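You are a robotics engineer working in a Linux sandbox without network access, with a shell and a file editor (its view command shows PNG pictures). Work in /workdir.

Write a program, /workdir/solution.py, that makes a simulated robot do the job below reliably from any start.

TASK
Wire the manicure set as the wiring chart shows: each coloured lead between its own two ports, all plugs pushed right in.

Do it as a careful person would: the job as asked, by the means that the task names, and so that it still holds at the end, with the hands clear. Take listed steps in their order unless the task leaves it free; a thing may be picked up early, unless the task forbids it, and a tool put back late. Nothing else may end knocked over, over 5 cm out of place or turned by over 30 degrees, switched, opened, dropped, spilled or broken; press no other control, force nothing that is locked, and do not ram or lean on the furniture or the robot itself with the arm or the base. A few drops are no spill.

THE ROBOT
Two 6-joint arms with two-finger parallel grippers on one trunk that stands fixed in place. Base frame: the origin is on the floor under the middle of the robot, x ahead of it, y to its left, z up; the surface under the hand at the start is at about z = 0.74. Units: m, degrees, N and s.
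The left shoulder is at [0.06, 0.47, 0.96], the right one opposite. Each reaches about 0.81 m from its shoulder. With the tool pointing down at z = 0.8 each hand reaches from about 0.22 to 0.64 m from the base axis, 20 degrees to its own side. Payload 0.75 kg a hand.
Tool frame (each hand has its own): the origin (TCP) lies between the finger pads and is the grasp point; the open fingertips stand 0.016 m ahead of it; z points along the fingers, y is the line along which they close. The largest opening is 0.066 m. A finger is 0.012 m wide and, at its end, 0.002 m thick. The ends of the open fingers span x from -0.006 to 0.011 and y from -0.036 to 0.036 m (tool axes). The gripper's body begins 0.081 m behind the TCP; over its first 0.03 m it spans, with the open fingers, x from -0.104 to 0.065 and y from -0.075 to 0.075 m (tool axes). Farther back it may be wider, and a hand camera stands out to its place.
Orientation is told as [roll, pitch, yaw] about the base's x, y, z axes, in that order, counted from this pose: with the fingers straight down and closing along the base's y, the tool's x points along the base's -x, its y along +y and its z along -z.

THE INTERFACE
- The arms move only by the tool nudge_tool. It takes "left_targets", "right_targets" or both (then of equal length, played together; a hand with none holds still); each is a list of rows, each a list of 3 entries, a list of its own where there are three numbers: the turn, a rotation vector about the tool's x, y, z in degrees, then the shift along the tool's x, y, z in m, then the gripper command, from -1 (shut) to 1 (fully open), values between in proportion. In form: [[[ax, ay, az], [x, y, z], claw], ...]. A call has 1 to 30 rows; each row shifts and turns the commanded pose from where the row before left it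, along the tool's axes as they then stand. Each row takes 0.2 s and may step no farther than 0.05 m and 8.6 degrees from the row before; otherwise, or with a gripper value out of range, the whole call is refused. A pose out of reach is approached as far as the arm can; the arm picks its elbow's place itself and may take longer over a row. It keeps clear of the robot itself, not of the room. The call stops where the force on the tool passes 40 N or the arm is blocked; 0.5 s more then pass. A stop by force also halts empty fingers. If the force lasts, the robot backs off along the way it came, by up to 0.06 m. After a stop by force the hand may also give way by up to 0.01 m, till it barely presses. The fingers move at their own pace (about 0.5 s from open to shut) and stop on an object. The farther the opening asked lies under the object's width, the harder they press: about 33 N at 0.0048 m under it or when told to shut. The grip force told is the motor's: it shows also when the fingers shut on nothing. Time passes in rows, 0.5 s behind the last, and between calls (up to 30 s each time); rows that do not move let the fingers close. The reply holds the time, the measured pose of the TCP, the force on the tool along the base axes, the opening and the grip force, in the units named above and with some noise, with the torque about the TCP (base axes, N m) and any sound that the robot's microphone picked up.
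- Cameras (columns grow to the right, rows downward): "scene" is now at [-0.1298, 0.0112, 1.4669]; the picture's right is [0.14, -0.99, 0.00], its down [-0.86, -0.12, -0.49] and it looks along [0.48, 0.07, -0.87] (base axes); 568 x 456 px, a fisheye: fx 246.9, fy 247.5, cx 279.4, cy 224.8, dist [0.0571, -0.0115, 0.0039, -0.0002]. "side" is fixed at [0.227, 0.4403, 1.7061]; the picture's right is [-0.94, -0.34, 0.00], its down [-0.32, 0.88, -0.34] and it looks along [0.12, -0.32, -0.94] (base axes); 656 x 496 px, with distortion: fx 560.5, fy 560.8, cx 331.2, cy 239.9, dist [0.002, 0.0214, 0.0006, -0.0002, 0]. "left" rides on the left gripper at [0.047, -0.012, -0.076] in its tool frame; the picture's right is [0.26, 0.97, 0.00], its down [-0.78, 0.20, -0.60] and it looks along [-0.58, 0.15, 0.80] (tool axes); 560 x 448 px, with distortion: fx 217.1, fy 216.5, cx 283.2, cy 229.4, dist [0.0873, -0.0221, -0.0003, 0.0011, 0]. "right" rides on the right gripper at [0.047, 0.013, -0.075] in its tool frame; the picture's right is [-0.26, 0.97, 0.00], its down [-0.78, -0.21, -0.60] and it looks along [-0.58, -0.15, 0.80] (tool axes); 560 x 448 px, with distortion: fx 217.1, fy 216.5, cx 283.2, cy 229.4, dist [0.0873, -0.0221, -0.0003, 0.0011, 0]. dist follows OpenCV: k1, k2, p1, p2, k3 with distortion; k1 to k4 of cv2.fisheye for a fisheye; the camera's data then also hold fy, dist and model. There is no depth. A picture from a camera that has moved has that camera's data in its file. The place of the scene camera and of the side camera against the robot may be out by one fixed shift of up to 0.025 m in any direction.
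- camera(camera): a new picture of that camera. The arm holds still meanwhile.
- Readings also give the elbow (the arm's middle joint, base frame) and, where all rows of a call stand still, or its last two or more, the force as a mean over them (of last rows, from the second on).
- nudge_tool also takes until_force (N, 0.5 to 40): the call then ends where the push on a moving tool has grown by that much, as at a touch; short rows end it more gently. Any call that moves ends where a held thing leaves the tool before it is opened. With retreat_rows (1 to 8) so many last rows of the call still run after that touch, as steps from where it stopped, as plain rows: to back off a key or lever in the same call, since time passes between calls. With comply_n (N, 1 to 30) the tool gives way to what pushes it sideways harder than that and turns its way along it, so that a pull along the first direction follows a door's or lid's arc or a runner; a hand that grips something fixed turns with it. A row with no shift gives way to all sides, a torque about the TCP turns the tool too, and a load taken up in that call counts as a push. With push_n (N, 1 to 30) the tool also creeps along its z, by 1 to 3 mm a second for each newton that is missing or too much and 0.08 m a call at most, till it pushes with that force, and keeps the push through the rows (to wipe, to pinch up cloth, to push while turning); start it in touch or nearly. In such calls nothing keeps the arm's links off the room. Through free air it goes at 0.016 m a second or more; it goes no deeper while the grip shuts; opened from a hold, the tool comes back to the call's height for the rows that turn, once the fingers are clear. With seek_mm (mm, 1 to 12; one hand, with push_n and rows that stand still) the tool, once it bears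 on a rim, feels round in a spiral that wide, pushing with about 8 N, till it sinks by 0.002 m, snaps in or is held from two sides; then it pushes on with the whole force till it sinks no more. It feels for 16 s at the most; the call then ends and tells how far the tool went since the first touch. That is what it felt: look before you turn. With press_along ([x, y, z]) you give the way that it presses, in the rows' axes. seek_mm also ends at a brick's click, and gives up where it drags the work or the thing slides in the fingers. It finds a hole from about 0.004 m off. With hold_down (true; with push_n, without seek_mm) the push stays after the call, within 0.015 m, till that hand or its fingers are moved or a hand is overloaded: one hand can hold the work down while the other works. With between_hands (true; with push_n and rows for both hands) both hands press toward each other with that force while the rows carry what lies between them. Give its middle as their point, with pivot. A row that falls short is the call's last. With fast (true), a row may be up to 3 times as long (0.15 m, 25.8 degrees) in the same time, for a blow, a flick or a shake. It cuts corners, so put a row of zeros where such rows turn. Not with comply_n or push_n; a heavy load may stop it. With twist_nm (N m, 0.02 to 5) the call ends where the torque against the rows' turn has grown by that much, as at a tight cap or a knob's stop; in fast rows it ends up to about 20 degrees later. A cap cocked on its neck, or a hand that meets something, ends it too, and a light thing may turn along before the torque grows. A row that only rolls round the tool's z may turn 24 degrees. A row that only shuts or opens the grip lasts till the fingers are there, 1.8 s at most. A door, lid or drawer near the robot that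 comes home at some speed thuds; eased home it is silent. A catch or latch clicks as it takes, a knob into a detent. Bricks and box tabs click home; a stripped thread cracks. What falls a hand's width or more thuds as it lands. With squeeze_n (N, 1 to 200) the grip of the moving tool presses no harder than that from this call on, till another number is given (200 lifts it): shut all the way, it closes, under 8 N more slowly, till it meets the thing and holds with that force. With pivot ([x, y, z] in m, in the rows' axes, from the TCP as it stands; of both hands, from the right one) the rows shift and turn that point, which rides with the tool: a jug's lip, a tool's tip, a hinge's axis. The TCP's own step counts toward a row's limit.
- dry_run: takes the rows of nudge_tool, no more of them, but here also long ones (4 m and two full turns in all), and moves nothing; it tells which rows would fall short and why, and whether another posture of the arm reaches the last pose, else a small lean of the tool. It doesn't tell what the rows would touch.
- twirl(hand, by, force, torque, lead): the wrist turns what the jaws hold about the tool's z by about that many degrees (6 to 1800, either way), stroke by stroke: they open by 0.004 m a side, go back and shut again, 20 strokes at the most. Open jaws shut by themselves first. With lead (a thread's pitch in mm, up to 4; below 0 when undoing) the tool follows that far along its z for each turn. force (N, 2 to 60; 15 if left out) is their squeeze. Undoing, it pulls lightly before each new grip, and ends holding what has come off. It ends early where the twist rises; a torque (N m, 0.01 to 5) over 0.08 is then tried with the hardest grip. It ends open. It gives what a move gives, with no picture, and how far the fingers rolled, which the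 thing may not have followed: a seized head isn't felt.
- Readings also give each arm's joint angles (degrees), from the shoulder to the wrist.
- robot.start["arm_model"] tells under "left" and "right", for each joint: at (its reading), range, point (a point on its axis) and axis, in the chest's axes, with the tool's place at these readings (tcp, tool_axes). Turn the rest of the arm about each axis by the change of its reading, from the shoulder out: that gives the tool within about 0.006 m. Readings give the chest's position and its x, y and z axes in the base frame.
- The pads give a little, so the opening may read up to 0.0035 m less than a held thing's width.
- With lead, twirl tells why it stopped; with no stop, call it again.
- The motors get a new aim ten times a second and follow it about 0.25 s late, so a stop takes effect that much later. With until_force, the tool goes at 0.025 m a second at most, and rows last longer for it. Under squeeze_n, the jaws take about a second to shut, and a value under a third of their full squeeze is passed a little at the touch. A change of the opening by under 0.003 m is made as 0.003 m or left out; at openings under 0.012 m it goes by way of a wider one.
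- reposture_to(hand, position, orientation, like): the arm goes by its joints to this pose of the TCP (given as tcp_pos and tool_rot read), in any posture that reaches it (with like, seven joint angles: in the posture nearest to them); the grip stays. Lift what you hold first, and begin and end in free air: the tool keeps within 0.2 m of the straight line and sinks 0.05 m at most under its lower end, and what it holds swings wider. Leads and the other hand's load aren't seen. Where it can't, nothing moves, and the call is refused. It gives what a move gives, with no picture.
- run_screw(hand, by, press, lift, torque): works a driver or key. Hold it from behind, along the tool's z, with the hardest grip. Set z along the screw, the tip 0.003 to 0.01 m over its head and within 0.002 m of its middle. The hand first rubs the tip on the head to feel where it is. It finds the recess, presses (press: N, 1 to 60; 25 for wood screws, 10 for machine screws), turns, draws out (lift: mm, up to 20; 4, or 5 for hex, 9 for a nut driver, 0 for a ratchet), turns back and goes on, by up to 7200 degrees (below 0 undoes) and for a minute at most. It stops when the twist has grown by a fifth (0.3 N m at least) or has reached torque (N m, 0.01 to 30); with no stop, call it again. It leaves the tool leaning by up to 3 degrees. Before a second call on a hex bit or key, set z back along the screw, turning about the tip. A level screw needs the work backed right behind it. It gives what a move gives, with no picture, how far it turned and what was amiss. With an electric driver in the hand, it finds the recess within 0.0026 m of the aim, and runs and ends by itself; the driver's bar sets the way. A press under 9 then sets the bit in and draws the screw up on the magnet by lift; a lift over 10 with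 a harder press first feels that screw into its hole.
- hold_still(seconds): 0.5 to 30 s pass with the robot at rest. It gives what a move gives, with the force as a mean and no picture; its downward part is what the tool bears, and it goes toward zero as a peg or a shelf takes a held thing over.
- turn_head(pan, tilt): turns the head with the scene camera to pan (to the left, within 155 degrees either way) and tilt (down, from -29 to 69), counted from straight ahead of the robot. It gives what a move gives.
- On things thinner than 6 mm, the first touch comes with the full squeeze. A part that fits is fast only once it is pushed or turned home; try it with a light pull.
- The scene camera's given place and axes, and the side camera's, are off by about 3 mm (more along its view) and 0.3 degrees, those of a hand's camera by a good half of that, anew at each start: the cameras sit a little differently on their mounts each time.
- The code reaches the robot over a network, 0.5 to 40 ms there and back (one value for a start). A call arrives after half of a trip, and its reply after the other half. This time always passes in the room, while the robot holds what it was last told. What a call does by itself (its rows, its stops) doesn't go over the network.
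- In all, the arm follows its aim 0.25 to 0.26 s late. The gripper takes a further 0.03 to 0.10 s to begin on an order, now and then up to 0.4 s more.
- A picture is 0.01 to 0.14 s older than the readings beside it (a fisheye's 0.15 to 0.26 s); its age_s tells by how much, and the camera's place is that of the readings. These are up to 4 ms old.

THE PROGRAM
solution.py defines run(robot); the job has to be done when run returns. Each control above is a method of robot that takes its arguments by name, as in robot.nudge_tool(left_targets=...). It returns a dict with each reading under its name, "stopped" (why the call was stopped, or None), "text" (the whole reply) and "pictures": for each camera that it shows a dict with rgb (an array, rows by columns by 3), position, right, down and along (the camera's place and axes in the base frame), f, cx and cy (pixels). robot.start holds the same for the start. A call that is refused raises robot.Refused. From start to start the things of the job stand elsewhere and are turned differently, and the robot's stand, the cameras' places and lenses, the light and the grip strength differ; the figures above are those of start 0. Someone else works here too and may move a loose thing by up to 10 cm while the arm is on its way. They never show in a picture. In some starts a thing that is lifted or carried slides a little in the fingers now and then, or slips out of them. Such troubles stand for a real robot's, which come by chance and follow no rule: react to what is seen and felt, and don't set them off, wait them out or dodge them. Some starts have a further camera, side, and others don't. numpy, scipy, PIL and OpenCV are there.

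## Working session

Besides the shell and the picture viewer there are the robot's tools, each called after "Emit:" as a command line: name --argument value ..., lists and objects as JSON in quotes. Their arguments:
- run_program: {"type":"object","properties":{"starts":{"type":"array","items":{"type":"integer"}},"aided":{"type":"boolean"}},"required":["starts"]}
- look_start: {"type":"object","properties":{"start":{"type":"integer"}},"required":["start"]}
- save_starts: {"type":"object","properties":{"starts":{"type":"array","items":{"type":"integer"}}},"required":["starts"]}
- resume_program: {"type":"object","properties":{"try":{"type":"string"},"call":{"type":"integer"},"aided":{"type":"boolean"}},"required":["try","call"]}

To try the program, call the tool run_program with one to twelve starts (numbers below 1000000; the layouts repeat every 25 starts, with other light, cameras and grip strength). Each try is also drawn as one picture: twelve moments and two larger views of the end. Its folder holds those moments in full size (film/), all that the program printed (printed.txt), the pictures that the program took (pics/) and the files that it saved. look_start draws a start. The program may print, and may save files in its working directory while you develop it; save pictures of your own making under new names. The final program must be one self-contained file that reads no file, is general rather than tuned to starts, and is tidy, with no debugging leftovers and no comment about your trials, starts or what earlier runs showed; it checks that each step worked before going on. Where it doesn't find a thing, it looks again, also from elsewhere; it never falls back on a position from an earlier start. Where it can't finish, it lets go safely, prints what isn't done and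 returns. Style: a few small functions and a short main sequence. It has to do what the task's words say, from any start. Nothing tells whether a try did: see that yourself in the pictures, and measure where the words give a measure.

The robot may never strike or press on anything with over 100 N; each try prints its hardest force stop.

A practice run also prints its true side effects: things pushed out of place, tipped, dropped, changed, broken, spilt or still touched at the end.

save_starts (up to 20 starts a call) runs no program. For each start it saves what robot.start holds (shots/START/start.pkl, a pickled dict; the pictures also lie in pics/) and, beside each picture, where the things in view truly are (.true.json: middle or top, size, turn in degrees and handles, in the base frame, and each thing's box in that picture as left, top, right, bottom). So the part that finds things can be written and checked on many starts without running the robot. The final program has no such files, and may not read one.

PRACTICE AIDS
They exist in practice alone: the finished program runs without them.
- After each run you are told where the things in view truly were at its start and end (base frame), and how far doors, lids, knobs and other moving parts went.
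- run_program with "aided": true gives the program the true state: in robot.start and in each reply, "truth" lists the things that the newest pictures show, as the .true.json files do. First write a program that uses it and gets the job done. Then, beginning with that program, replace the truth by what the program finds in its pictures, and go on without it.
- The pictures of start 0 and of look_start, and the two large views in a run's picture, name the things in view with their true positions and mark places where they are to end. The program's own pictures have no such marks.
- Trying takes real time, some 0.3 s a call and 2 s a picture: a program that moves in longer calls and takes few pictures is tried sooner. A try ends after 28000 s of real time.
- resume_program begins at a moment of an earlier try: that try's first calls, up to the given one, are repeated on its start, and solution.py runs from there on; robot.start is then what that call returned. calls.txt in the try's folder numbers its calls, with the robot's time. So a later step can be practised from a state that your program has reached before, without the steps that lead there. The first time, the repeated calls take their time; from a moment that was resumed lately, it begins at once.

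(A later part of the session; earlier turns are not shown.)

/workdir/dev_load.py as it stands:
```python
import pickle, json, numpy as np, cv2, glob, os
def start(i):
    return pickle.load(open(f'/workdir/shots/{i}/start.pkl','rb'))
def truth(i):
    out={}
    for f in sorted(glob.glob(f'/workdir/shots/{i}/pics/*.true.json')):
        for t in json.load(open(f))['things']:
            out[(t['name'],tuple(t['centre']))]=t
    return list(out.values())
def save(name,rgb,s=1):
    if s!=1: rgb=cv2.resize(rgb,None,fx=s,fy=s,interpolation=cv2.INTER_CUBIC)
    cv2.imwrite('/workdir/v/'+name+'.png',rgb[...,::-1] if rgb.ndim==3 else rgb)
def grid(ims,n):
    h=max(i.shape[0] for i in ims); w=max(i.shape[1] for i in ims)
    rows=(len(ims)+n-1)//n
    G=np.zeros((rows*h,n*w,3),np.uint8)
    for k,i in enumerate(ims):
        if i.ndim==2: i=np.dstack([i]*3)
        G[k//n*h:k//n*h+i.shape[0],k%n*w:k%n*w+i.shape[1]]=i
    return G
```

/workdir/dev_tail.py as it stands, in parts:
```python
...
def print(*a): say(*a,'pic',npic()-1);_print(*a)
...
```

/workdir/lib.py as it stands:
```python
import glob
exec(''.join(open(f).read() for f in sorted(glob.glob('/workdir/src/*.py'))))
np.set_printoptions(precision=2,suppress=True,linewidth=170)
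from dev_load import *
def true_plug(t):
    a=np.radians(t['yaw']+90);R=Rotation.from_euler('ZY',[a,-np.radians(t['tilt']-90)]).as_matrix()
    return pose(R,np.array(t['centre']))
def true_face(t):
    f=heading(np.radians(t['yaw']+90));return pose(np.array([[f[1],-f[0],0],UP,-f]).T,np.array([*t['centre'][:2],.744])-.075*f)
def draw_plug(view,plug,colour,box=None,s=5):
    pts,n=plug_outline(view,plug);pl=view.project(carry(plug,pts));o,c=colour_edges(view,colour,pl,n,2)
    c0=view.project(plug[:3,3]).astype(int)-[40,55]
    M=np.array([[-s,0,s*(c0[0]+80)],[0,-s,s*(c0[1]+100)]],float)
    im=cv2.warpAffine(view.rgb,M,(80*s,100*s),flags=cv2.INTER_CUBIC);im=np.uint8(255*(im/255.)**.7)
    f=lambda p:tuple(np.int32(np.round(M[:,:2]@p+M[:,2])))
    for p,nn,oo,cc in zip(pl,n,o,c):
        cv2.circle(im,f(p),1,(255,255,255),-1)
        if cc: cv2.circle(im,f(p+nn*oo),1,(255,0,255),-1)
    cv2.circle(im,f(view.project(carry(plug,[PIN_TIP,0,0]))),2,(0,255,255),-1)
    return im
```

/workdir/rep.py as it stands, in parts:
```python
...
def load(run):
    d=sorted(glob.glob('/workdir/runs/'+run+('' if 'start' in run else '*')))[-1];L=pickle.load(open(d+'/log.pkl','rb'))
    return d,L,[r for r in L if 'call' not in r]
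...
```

View /workdir/runs/034_start128/film.png

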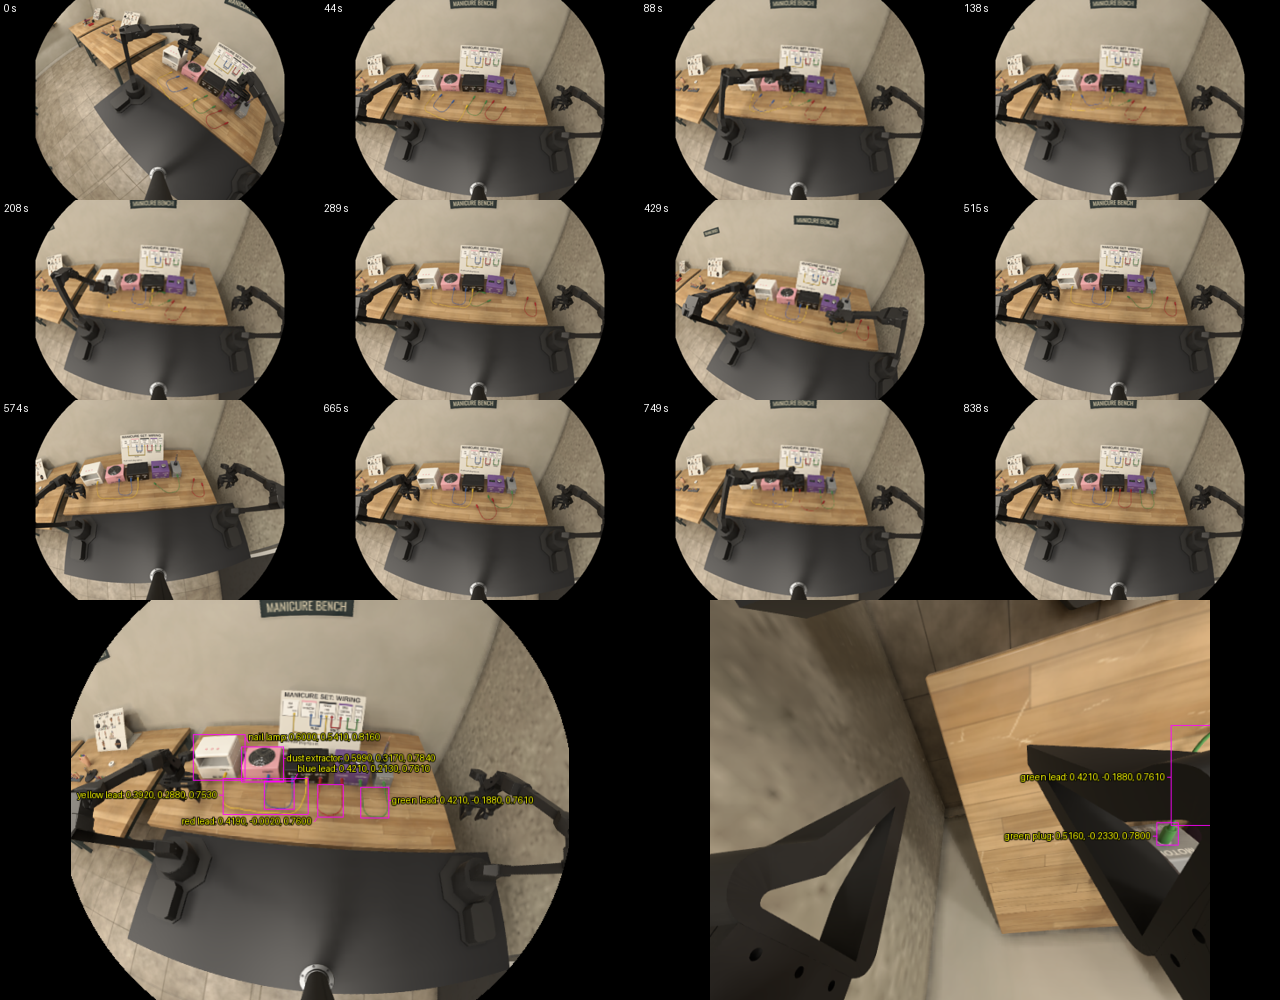

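View /workdir/v/fin.png

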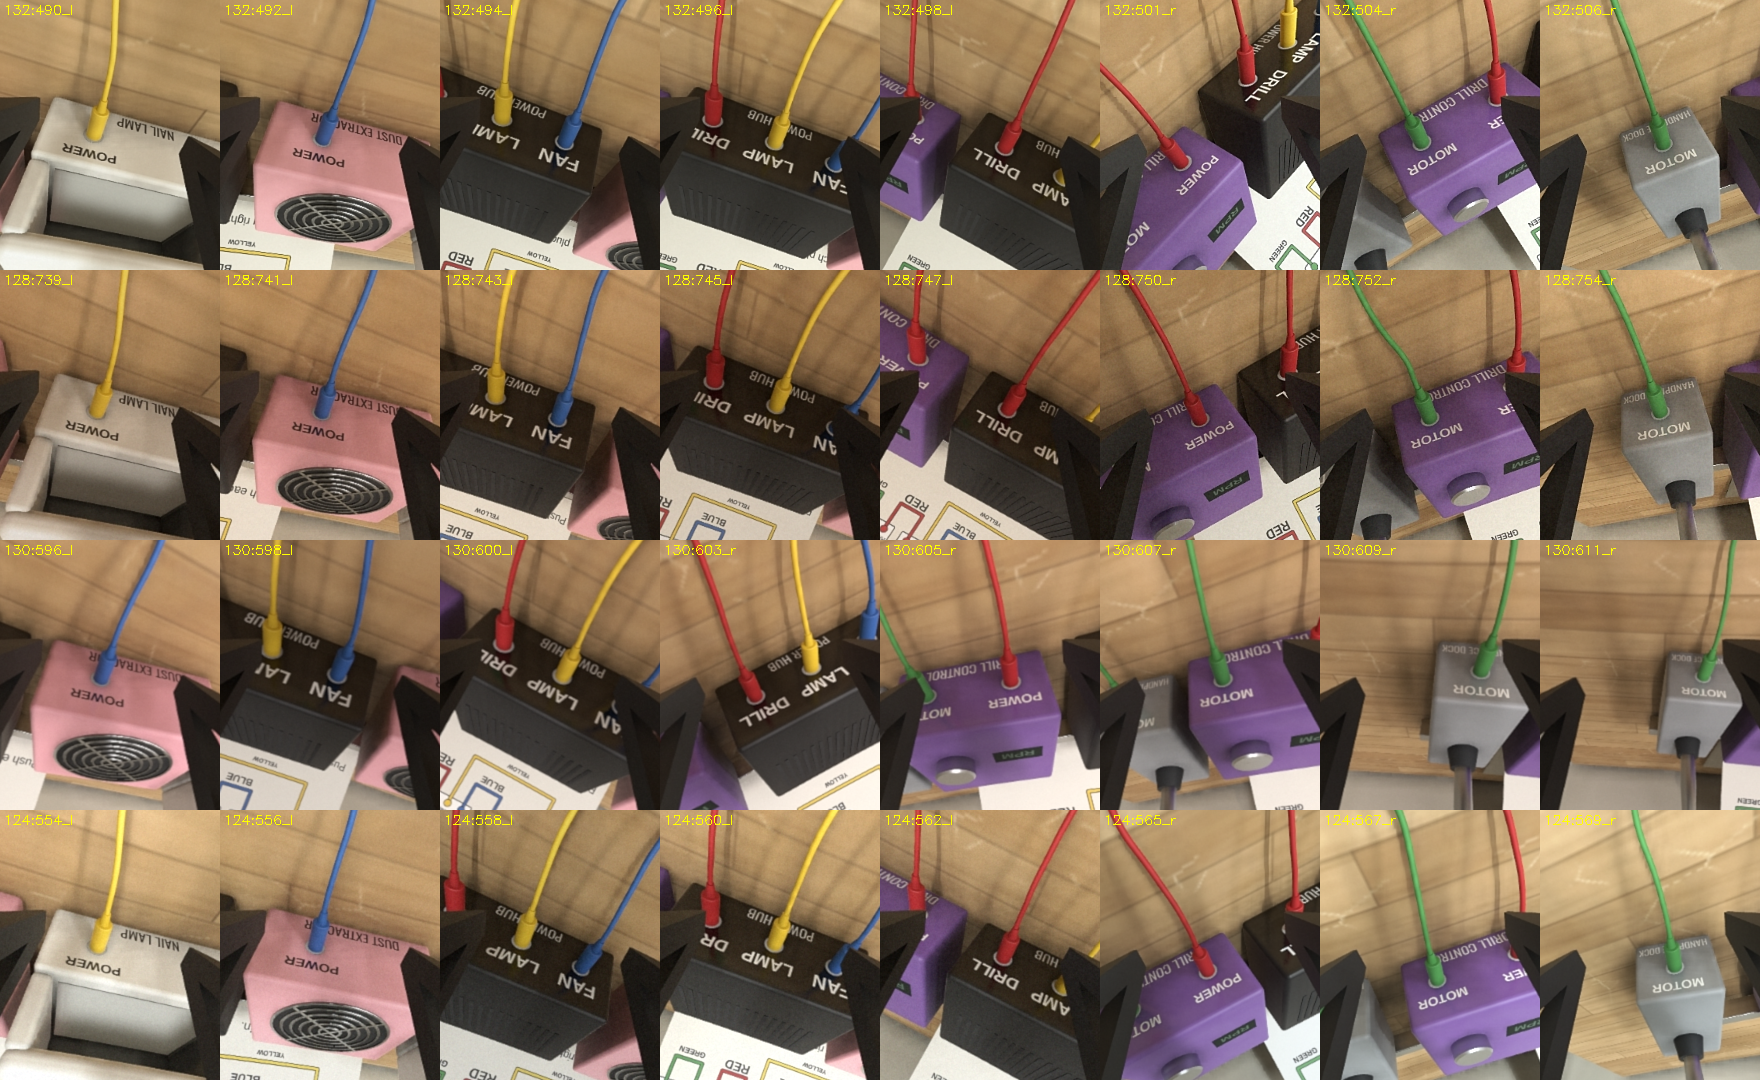

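```bash
cd /workdir && python - <<'E'
import glob,re
calls={int(l.split()[0]):l.split()[1] for l in open('runs/034_start128/calls.txt')}
fs=sorted(glob.glob('runs/034_start128/pics/*.png'))
print(' '.join(f"{int(f.split('/')[-1][:3])}{f.split('_')[-1][0]}@{float(calls.get(int(f.split('/')[-1][:3])-1,0)):.0f}" for f in fs if 280<float(calls.get(int(f.split('/')[-1][:3])-1,0))<640))
E
```

```text
253l@285 257l@294 261s@301 263r@305 266r@308 273r@319 285s@331 287s@332 289l@334 292r@336 296r@338 299r@340 302r@342 304r@344 307r@345 314r@351 318r@353 320r@355 322r@356 324r@358 326r@358 328r@360 334r@364 341r@369 344r@372 349r@378 353r@388 356r@391 359r@394 361r@396 363r@398 368r@406 374r@419 377r@422 381r@426 385s@430 387r@433 389r@434 392r@437 397r@440 406s@447 408r@447 410r@450 413r@451 418r@460 423r@470 425r@476 427r@480 429r@482 431r@486 433r@488 438r@498 446r@505 451r@513 460s@528 462l@532 465r@534 468r@538 471r@544 475r@552 477r@555 480r@558 485r@563 493s@574 495r@580 497r@586 500r@592 505r@597 514s@611 516r@613 518r@614 521r@618 526r@630 535s@637
```

```bash
cd /workdir && python - <<'E'
import glob,cv2,numpy as np
ks=[292,296,299,302,304,307,314,318,320,322,324,326,328,334,341,344,349,353,356,359,361,363,368,374,377,381,387,389,392,397,408,410,413,418,423,425,427,429,431,433]
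ims=[]
for k in ks:
    f=glob.glob(f'runs/034_start128/pics/{k:03d}_*.png')[0]
    im=cv2.imread(f)[60:330,170:390].copy();cv2.putText(im,str(k),(3,14),0,.5,(0,255,255),1);ims.append(im)
cv2.imwrite('v/m.png',np.vstack([np.hstack(ims[i:i+8]) for i in range(0,len(ims),8)]))
E
```

```text
(no output)
```

View /workdir/v/m.png

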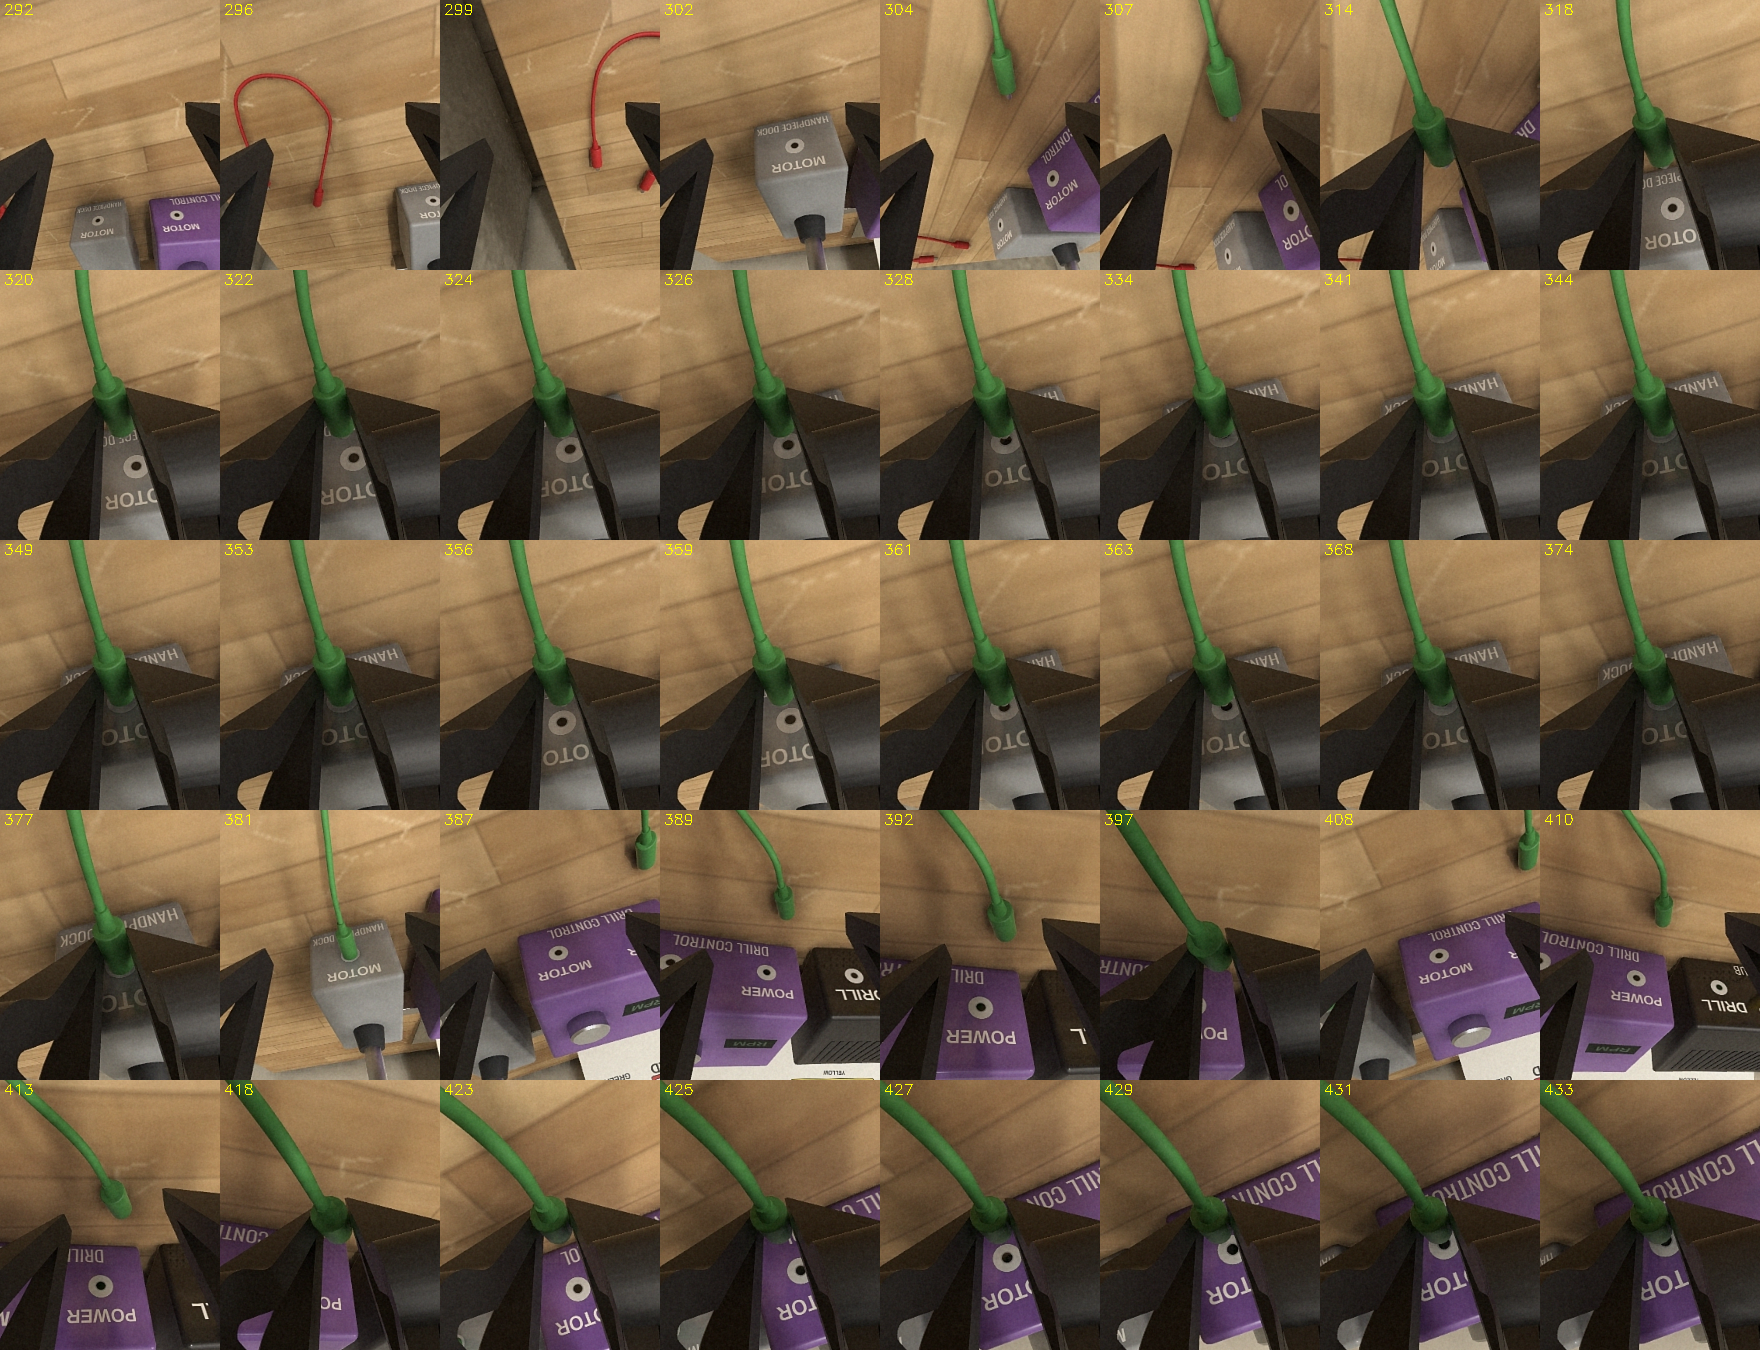

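```bash
cd /workdir && python - <<'E'
import glob,cv2,numpy as np
ks=[438,451,462,465,468,471,475,477,480,485,495,497,500,505,516,518,521,526]
ims=[]
for k in ks:
    f=glob.glob(f'runs/034_start128/pics/{k:03d}_*.png')[0]
    im=cv2.imread(f)[0:330,140:440].copy();cv2.putText(im,str(k),(3,14),0,.5,(0,255,255),1);ims.append(im)
cv2.imwrite('v/m.png',np.vstack([np.hstack(ims[i:i+6]) for i in range(0,len(ims),6)]))
calls={int(l.split()[0]):l.split()[1] for l in open('runs/034_start128/calls.txt')}
fs=sorted(glob.glob('runs/034_start128/pics/*.png'))
print(' '.join(f"{int(f.split('/')[-1][:3])}{f.split('_')[-1][0]}" for f in fs if int(f.split('/')[-1][:3])>526))
E
cat runs/034_start128/printed.txt | tail -12; ls runs/034_start128/film
```

```text
535s 537l 540r 543r 546r 549r 552r 555r 560r 568s 570r 573r 579r 591s 593s 595r 597r 600r 605r 609r 611r 613r 615r 617r 619r 624r 631r 636r 639s 641l 643l 646l 651l 655l 657l 659l 661l 663l 665l 670l 678l 683l 686s 688r 690r 693r 701r 705r 707r 709r 711r 713r 715r 720r 730r 734r 737s 739l 741l 743l 745l 747l 750r 752r 754r
Trouble: the green plug is not in the fingers
Trouble: the green plug sits badly in the fingers
Trouble: the green plug is not in the fingers
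Trouble: the green plug is not in the fingers
Trouble: the green plug is not in the fingers
Trouble: the green plug is not in the fingers
All plugs are in.
00_0s.png
01_44s.png
02_88s.png
03_138s.png
04_208s.png
05_289s.png
06_429s.png
07_515s.png
08_574s.png
09_665s.png
10_749s.png
11_838s.png
```

View /workdir/v/m.png

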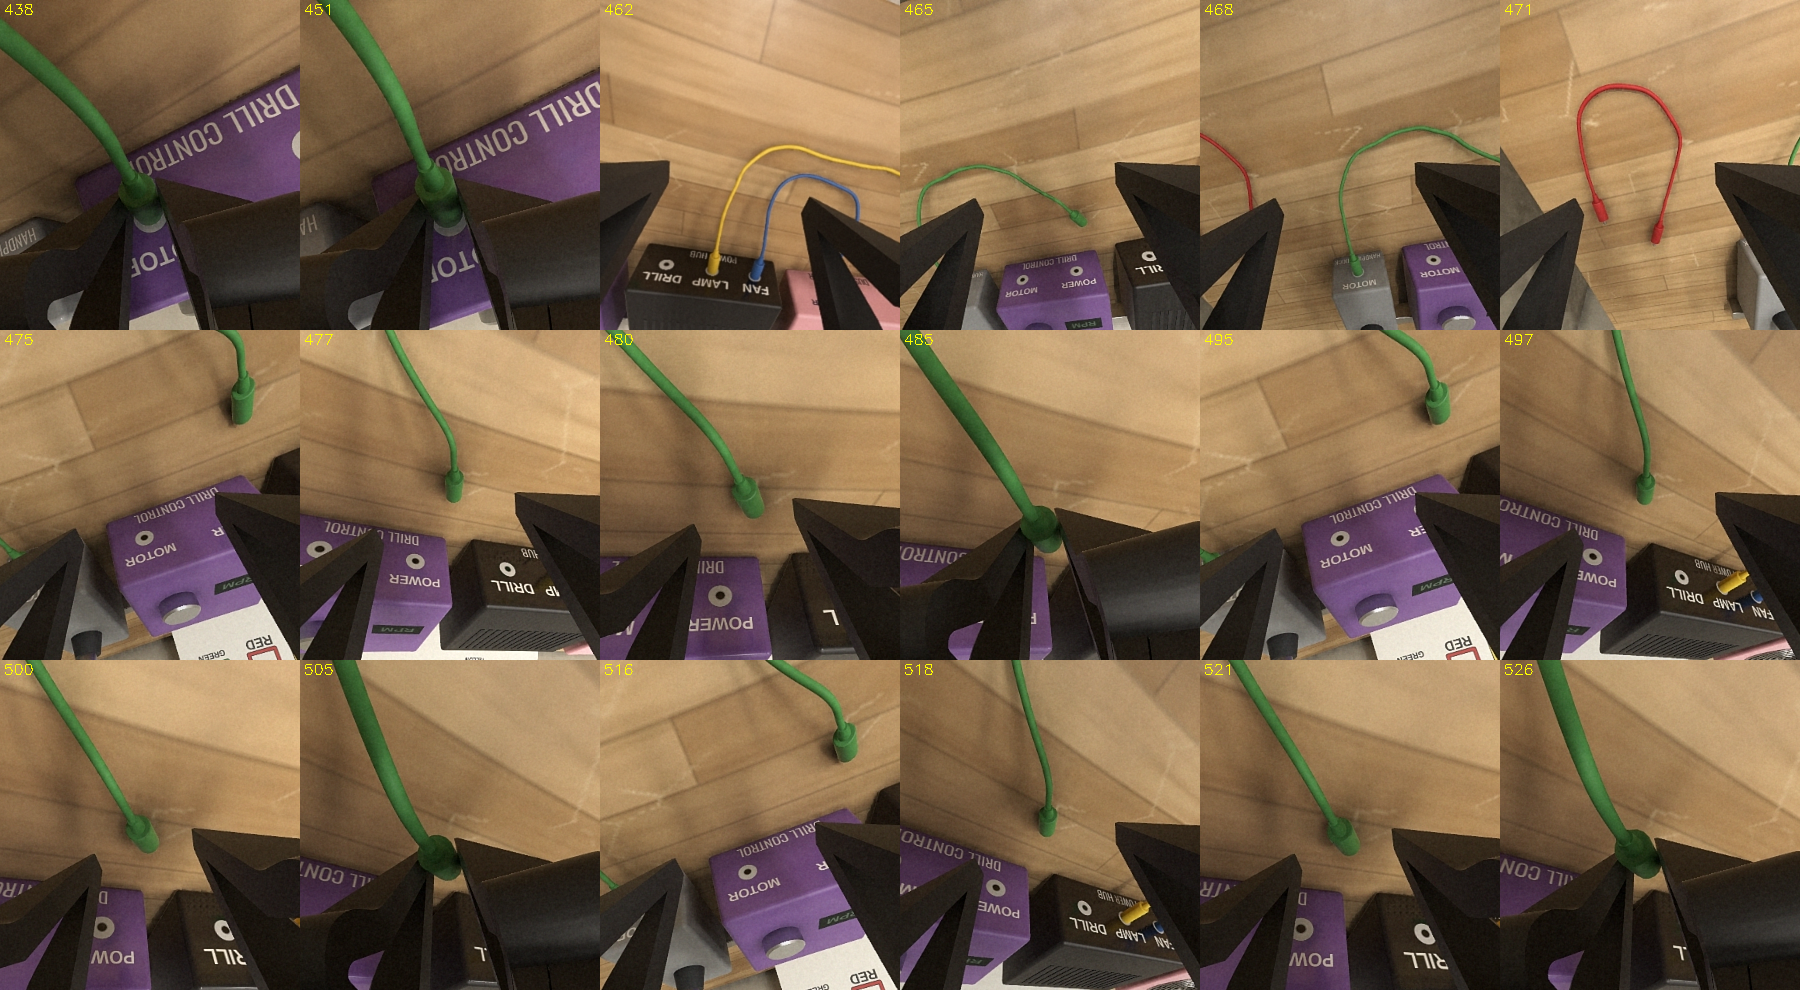

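```bash
cd /workdir && python - <<'E'
import glob,cv2,numpy as np
ks=[549,552,555,560,570,573,579,595,597,600,605,609,613,617,619,624,631,636]
ims=[]
for k in ks:
    f=glob.glob(f'runs/034_start128/pics/{k:03d}_*.png')[0]
    im=cv2.imread(f)[0:330,140:440].copy();cv2.putText(im,str(k),(3,14),0,.5,(0,255,255),1);ims.append(im)
cv2.imwrite('v/m.png',np.vstack([np.hstack(ims[i:i+6]) for i in range(0,len(ims),6)]))
E
cat mk.sh; cat brief.py | head -40; ls; cat runs/034_start128/pics/392_right.json
```

```text
cat src/*.py dev_head.py dev_tail.py > solution.py; python -c "import solution"
import sys,re,glob
# compact log: one line for each port that went smoothly, details for the others
full='-v' in sys.argv
for d in [a for a in sys.argv[1:] if a[0]!='-']:
  for run in sorted(glob.glob('/workdir/runs/'+d+('' if 'start' in d else '_*'))):
    T=open(run+'/dev.txt').read();print('==',run[14:])
    for B in re.split(r'\n(?=PORT)',T):
        L=B.split('\n')
        if not L[0].startswith('PORT'):
            print('\n'.join(l[:150] for l in L if not l.startswith(('chart','cal left True','cal right True'))));continue
        took=[l for l in L if l.startswith(' took')];homes=[l for l in L if l.startswith('  home')];lined=[l for l in L if l.startswith('  lined')]
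        ins=[re.search(r'depth (\S+)',l).group(1) for l in L if l.startswith(' inspect')]
        tr=[l for l in L if l.startswith(('Trouble','Traceback','devfail'))]
        pose=[re.search(r'r\S+ e\S+ w\S+',l).group(0) for l in L if l.startswith('  look')]
        if '-a' not in sys.argv and not tr and len(lined)==(L[0][5]!='M') and len(took)==1 and 'pop' not in B and 'further' not in B and (len(ins)==2 or L[0][5]=='M') and sum(l.startswith('  push') for l in L)<5:continue
        print(L[0][5:],'|',' '.join(l.split()[2][0]+l.split()[4]+'(%s)'%l.split(']')[0].split()[-1] for l in took),pose[-1:] and pose[-1],'lined',''.join(l.split()[1][0] for l in lined),'push',sum(l.startswith('  push') for l in L),'stops',B.count('stopped in'),'scan' if 'scanned' in B else '','crowded' if 'crowded' in B else '','further' if 'further' in B else '','snap' if 'snap' in B else '','POP' if 'pop' in B else '',' '.join(ins),*tr)
__pycache__
all25.py
brief.py
dev_cam.py
dev_err.py
dev_fit.py
dev_fit2.py
dev_fit3.py
dev_head.py
dev_inject.py
dev_kin.py
dev_load.py
dev_tail.py
dev_tmpl.py
dev_tmpl2.py
ed.py
exp.py
exp_cal.py
exp_ins.py
exp_seek.py
fin.py
fitlag.py
lagplot.py
land.py
land2.py
lib.py
lib0.py
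marks.pkl
mk.sh
mki.sh
mont.py
mv.py
o1.txt
o2.txt
pics
rep.py
rows.pkl
runs
scn.pkl
shots
show.py
sight16.pkl
solution.py
src
src_v1
src_v2
src_v3
src_v4
src_v5
src_v6
src_v7
src_v8
start0
t1.py
t10.py
t11.py
t12.py
t13.py
t14.py
t15.py
t16.py
t17.py
t18.py
t19.py
t2.py
t20.py
t21.py
t22.py
t23.py
t24.py
t25.py
t26.py
t27.py
t28.py
t29.py
t3.py
t30.py
t31.py
t32.py
t33.py
t34.py
t35.py
t4.py
t5.py
t6.py
t7.py
t8.py
t9.py
tmpl.pkl
tmpl2.pkl
tmpl3.pkl
top.py
top2.py
top3.py
top4.py
tops.py
v
views.pkl
views4.pkl
views5.pkl
zoom.py
{"position": [0.3947, -0.0598, 0.8514], "right": [-0.1249, 0.9899, 0.0675], "down": [0.6175, 0.0243, 0.7862], "along": [0.7766, 0.1399, -0.6143], "f": 217.1, "cx": 283.2, "cy": 229.4, "fy": 216.5, "dist": [0.0873, -0.0221, -0.0003, 0.0011, 0], "model": "radial", "age_s": 0.126}
```

View /workdir/v/m.png

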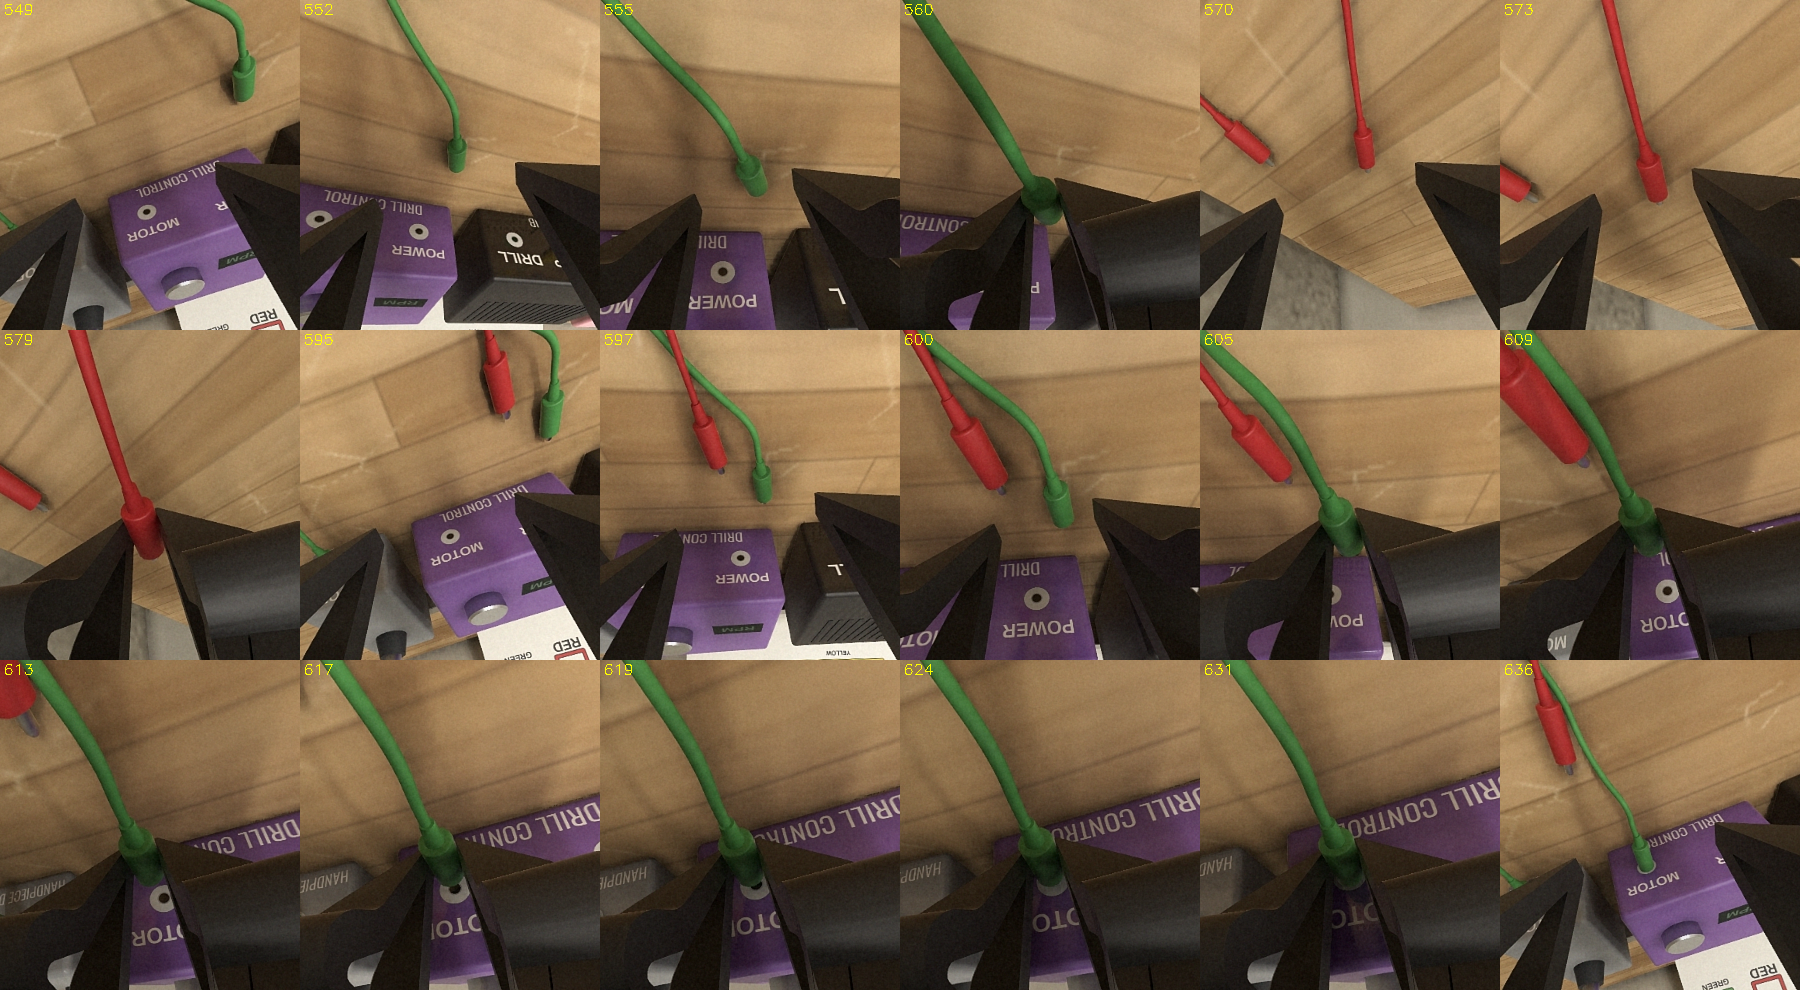

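```bash
cd /workdir && cp -r src src_v9 && cp solution.py solution_v9.py && cat dev_head.py; cat dev_tail.py; cat rep.py | head -50
```

```text
import pickle
np.set_printoptions(precision=1,suppress=True,linewidth=190)
def true_plug(t):
    a=np.radians(t['yaw']+90);R=Rotation.from_euler('ZY',[a,-np.radians(t['tilt']-90)]).as_matrix()
    return pose(R,np.array(t['centre']))
def true_face(t):
    f=heading(np.radians(t['yaw']+90));return pose(np.array([[f[1],-f[0],0],UP,-f]).T,np.array([*t['centre'][:2],.744])-.075*f)
class Spy:
    def __init__(s,r): s.r=r;s.start=r.start;s.Refused=r.Refused;s.log=[];s.last=r.start;s.tag='';s.truth=r.start.get('truth') or [];s.known={t['name']:t for t in s.truth}
    def __getattr__(s,n):
        def f(**k):
            x=getattr(s.r,n)(**k)
            if n=='camera': s.log.append(dict(s.last,pictures=x['pictures'],truth=x.get('truth'),tag=s.tag));s.truth=x.get('truth') or [];s.known.update({t['name']:t for t in s.truth})
            else:
                s.last=x;s.log.append(dict(x,call=(n,k)))
                ls=[l[:70] for l in x['text'].split('\n') if 'out of reach' in l or ':' not in l or not l.startswith(('t:','left','right','chest','head ','stops so'))]
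                if ls: say('   !',len(s.log),ls)
            return x
        return f
    def dump(s): pickle.dump(s.log,open('log.pkl','wb'))

# ---- development harness
import time,traceback
SPY=None;LOG=[]
def say(*a): LOG.append(' '.join(('[%s]'%' '.join('%.1f'%y for y in x)) if isinstance(x,np.ndarray) else str(x) for x in a))
def tplug(colour,near):
    ts=[t for t in SPY.truth if t['name']==colour+' plug']
    return min(ts,key=lambda t:np.linalg.norm(t['centre']-near)) if ts else None
def wrap(name,after,owner=None):
    f=getattr(owner,name) if owner else globals()[name]
    def g(*a,**k):
        if name in('sight_plug','inspect','look','take','calibrate','scan_table'):SPY.tag=name
        r=f(*a,**k)
        try:after(r,*a,**k)
        except Exception as e: say('devfail',name,repr(e))
        return r
    setattr(owner,name,g) if owner else globals().__setitem__(name,g)
def npic():return sum('call' not in r for r in SPY.log)
LST={'share':[]}
def note(**k):
    [r for r in SPY.log if 'call' not in r][-1].update(k)
wrap('fit_plug',lambda r,*a:LST['share'].append(r[1]))
def sh():
    s=max(LST['share'] or [0]);LST['share']=[];return 's%.2f'%s
wrap('align_face',lambda r,*a:LST.update(match=r[2],area=r[3]*1e4))
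wrap('read_chart',lambda r,*a:say('chart',r))
wrap('calibrate',lambda r,arm,*a:say('cal',arm.side,r,np.degrees(arm.bias),arm.shift*1e3))
def d_sight(r,view,faces,c,guess,reach):
    t=tplug(c,r[:3,3]);say(' sight',npic()-1,r[:3,3]*1e3,'yaw %.0f pitch %.0f'%(np.degrees(yaw_of(r[:3,0])),np.degrees(r[2,0])),'moved',(r-guess)[:3,3]*1e3,sh());note(plug=r,colour=c);LST['plug']=r
wrap('sight_plug',d_sight)
def d_take(r,arm,faces,c,plug,tilt):
    d=step_between(planned_grip(tilt),arm.held);say(' took',npic()-1,arm.side,'tilt %.0f'%np.degrees(tilt),arm.opening,d[:3]*1e3,np.degrees(d[4:]),sh(),'off',carry(np.linalg.inv(LST['plug']),carry(LST['closed'],expected_grip(arm,tilt)[:3,3]))*1e3);note(held=arm.held,colour=c)
wrap('take',d_take)
def d_inspect(r,arm,faces,port,c,tilt):
    say(' inspect',npic()-1,arm.side[0],port[0][:5],'m%.2f a%.0f'%(LST['match'],LST['area']),'depth',r and round(r*1e3,1),sh());note(face=faces[port[0]],port=port,colour=c)
wrap('inspect',d_inspect)
def d_look(r,s,*a):
    t=tplug(s.colour,s.arm.pose[:3,3]);u=SPY.known.get(s.name.lower());true=t and u and pin_offset(true_face(u),s.place,true_plug(t))*1e3
    F=np.linalg.norm(s.arm.reply[s.arm.side+'_contact_force'])
    say('  look',npic()-1,s.offset()*1e3,*(('true',true,t['tilt']) if t and u else ()),sh(),'m%.2f a%.0f'%(LST['match'],LST['area']),'g',s.arm.held[:3,3]*1e3,'%.0f'%np.degrees(np.arcsin(s.arm.held[2,0])),'k%.3f F%.0f'%(s.scale,F),'r%.0f e%.0f w%.0f'%(np.degrees(getattr(s,'roll',0)),*np.degrees(s.arm.joints[[2,4]])))
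    note(face=s.faces[s.name],held=s.arm.held,colour=s.colour,port=(s.name,'',s.place),true=true)
wrap('look',d_look,Insertion)
wrap('push',lambda r,s,*a:say('  push to',s.load,r,'steer',s.steer*1e3),Insertion)
wrap('push_home',lambda r,s,*a:say('  home',r,s.offset()*1e3,'k%.3f'%s.scale),Insertion)
wrap('line_up',lambda r,s,*a:say('  lined',r),Insertion)
wrap('lay_down',lambda r,arm,hand:say(' laid',arm.side,hand[:3,3]*1e3))
_lk=Arm.look
def _look(arm):
    v=_lk(arm);note(bias=arm.bias,shift=arm.shift,held0=arm.held);return v
Arm.look=_look
_wp=wire_port
def wire_port(arms,view,faces,port,colour,plug,w):
    say('PORT',PORTS.index(port),colour,'call',len(SPY.log),'pic',npic());return _wp(arms,view,faces,port,colour,plug,w)
wrap('push_further',lambda r,*a:say(' further'))
wrap('scan_table',lambda r,*a:say(' scanned'))
_ml=Job.move_lead
def _move(self,a,c,port,*r):
    say('PORT M',port[0][:5],'call',len(SPY.log),'pic',npic());return _ml(self,a,c,port,*r)
Job.move_lead=_move
wrap('crowded',lambda r,*a:r and say(' crowded'))
wrap('close_on',lambda r,arm,*a:LST.update(closed=arm.pose))
_print=print
def print(*a): say(*a,'pic',npic()-1);_print(*a)
_run=run
def run(robot):
    global SPY
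    SPY=Spy(robot);t0=time.process_time()
    try:_run(SPY)
    except Exception: say(traceback.format_exc());_print(traceback.format_exc()[-600:])
    finally:
        SPY.dump();open('dev.txt','w').write('\n'.join(LOG)+'\n');_print('cpu %.0f'%(time.process_time()-t0),'tries',sum(l.startswith('PORT') for l in LOG))
from lib import *
import sys
def load(run):
    d=sorted(glob.glob('/workdir/runs/'+run+('' if 'start' in run else '*')))[-1];L=pickle.load(open(d+'/log.pkl','rb'))
    return d,L,[r for r in L if 'call' not in r]
def hand(d,r):
    class R: start=start(int(d.split('start')[-1])%25)
    side=list(r['pictures'])[0];A=Arm(R,side);A.bias=r.get('bias',A.bias);A.shift=r.get('shift',A.shift);A.held=r.get('held0',A.held);A.read(r);return A,A.mask(View(r['pictures'][side]))
```

```bash
cd /workdir && sh mk.sh && tail -3 solution.py
```

```text
    except Exception: say(traceback.format_exc());_print(traceback.format_exc()[-600:])
    finally:
        SPY.dump();open('dev.txt','w').write('\n'.join(LOG)+'\n');_print('cpu %.0f'%(time.process_time()-t0),'tries',sum(l.startswith('PORT') for l in LOG))
```

Emit:
run_program --starts '[128]' --aided true

```text
start 128: the program ran to its end; ended at 557 s after 493 calls; force stops 10, the hardest at 45 N; side effects: none; picture: runs/035_start128/film.png
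truly, at the start (base frame, m): yellow lead middle [0.281, 0.339, 0.742]; yellow plug middle [0.452, 0.467, 0.747], turned -106.0 degrees; yellow plug middle [0.359, 0.14, 0.747], turned -106.0 degrees; blue lead middle [0.343, 0.363, 0.743]; blue plug middle [0.454, 0.391, 0.747], turned -113.0 degrees; blue plug middle [0.399, 0.263, 0.747], turned -113.0 degrees; green lead middle [0.345, 0.077, 0.743]; green plug middle [0.457, 0.091, 0.747], turned -112.0 degrees; green plug middle [0.417, -0.011, 0.747], turned -112.0 degrees; red lead middle [0.311, -0.068, 0.743]; red plug middle [0.424, -0.071, 0.747], turned -120.0 degrees; red plug middle [0.369, -0.165, 0.747], turned -120.0 degrees; drill control middle [0.595, -0.085, 0.79], turned -96.0 degrees; dust extractor middle [0.59, 0.316, 0.784], turned -87.0 degrees; power hub middle [0.597, 0.11, 0.783], turned -88.0 degrees; handpiece dock middle [0.576, -0.231, 0.848], turned -92.0 degrees
truly, at the end (base frame, m): yellow lead middle [0.388, 0.286, 0.753]; yellow plug middle [0.513, 0.477, 0.78], turned -84.0 degrees; yellow plug middle [0.513, 0.106, 0.78], turned -88.0 degrees; blue lead middle [0.422, 0.214, 0.761]; blue plug middle [0.513, 0.274, 0.78], turned -85.0 degrees; blue plug middle [0.51, 0.165, 0.78], turned -87.0 degrees; green lead middle [0.41, -0.164, 0.759]; green plug middle [0.508, -0.118, 0.78], turned -95.0 degrees; green plug middle [0.497, -0.23, 0.78], turned -91.0 degrees; red lead middle [0.418, 0.006, 0.759]; red plug middle [0.515, 0.046, 0.78], turned -89.0 degrees; red plug middle [0.514, -0.039, 0.78], turned -94.0 degrees; nail lamp middle [0.596, 0.537, 0.816], turned -84.0 degrees; dust extractor middle [0.599, 0.317, 0.784], turned -85.0 degrees; handpiece dock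 middle [0.587, -0.232, 0.848], turned -91.0 degrees
All plugs are in.
cpu 120 tries 10
```

```bash
cd /workdir && cat lib.py | head -20; python - <<'E'
import glob,pickle,numpy as np
out=[]
for d in sorted(glob.glob('runs/0[23]*/log.pkl')):
    try:L=pickle.load(open(d,'rb'))
    except Exception as e: continue
    P=[r for r in L if 'call' not in r]
    for i,r in enumerate(P):
        if 'plug' in r and r.get('truth'):
            ts=[t for t in r['truth'] if t['name']==r['colour']+' plug']
            if not ts: continue
            t=min(ts,key=lambda t:np.linalg.norm(np.array(t['centre'])-r['plug'][:3,3]))
            if np.linalg.norm(np.array(t['centre'])-r['plug'][:3,3])<0.04: out.append((d[5:-8],i,t['tilt'],t['centre'][2],r['colour']))
print(len(out));a=np.array([o[2] for o in out]);print(np.histogram(a,[0,50,60,70,75,80,85,88,92,95,100,120,180]))
print([o for o in out if abs(o[2]-90)>6 or o[3]>0.751][:60])
E
```

```text
import glob
exec(''.join(open(f).read() for f in sorted(glob.glob('/workdir/src/*.py'))))
np.set_printoptions(precision=2,suppress=True,linewidth=170)
from dev_load import *
def true_plug(t):
    a=np.radians(t['yaw']+90);R=Rotation.from_euler('ZY',[a,-np.radians(t['tilt']-90)]).as_matrix()
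    return pose(R,np.array(t['centre']))
def true_face(t):
    f=heading(np.radians(t['yaw']+90));return pose(np.array([[f[1],-f[0],0],UP,-f]).T,np.array([*t['centre'][:2],.744])-.075*f)
def draw_plug(view,plug,colour,box=None,s=5):
    pts,n=plug_outline(view,plug);pl=view.project(carry(plug,pts));o,c=colour_edges(view,colour,pl,n,2)
    c0=view.project(plug[:3,3]).astype(int)-[40,55]
    M=np.array([[-s,0,s*(c0[0]+80)],[0,-s,s*(c0[1]+100)]],float)
    im=cv2.warpAffine(view.rgb,M,(80*s,100*s),flags=cv2.INTER_CUBIC);im=np.uint8(255*(im/255.)**.7)
    f=lambda p:tuple(np.int32(np.round(M[:,:2]@p+M[:,2])))
    for p,nn,oo,cc in zip(pl,n,o,c):
        cv2.circle(im,f(p),1,(255,255,255),-1)
        if cc: cv2.circle(im,f(p+nn*oo),1,(255,0,255),-1)
    cv2.circle(im,f(view.project(carry(plug,[PIN_TIP,0,0]))),2,(0,255,255),-1)
    return im
1523
(array([   2,    0,    0,    0,    6,   26,   43, 1434,   12,    0,    0,
          0]), array([  0,  50,  60,  70,  75,  80,  85,  88,  92,  95, 100, 120, 180]))
[('020_start2', 41, 81, 0.749, 'green'), ('020_start2', 42, 81, 0.749, 'green'), ('020_start2', 118, 75, 0.768, 'green'), ('020_start2', 119, 75, 0.768, 'green'), ('020_start2', 127, 76, 0.75, 'green'), ('020_start2', 128, 76, 0.75, 'green'), ('021_start1', 41, 90, 0.78, 'blue'), ('021_start1', 46, 90, 0.78, 'blue'), ('021_start2', 112, 81, 0.749, 'green'), ('021_start2', 113, 81, 0.749, 'green'), ('021_start2', 117, 87, 0.754, 'green'), ('021_start2', 118, 87, 0.754, 'green'), ('022_start10', 133, 82, 0.749, 'green'), ('022_start10', 134, 82, 0.749, 'green'), ('024_start19', 47, 80, 0.749, 'yellow'), ('024_start19', 48, 80, 0.749, 'yellow'), ('025_start13', 321, 90, 0.78, 'red'), ('026_start35', 170, 94, 0.754, 'red'), ('026_start35', 171, 94, 0.754, 'red'), ('026_start37',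 100, 82, 0.749, 'red'), ('026_start37', 101, 82, 0.749, 'red'), ('026_start47', 147, 83, 0.749, 'red'), ('026_start47', 148, 83, 0.749, 'red'), ('027_start53', 130, 75, 0.751, 'green'), ('027_start53', 131, 75, 0.751, 'green'), ('031_start113', 131, 82, 0.749, 'red'), ('031_start113', 132, 82, 0.749, 'red'), ('032_start118', 109, 47, 0.757, 'red'), ('032_start118', 110, 47, 0.757, 'red'), ('033_start112', 120, 82, 0.749, 'red'), ('033_start112', 121, 82, 0.749, 'red')]
```

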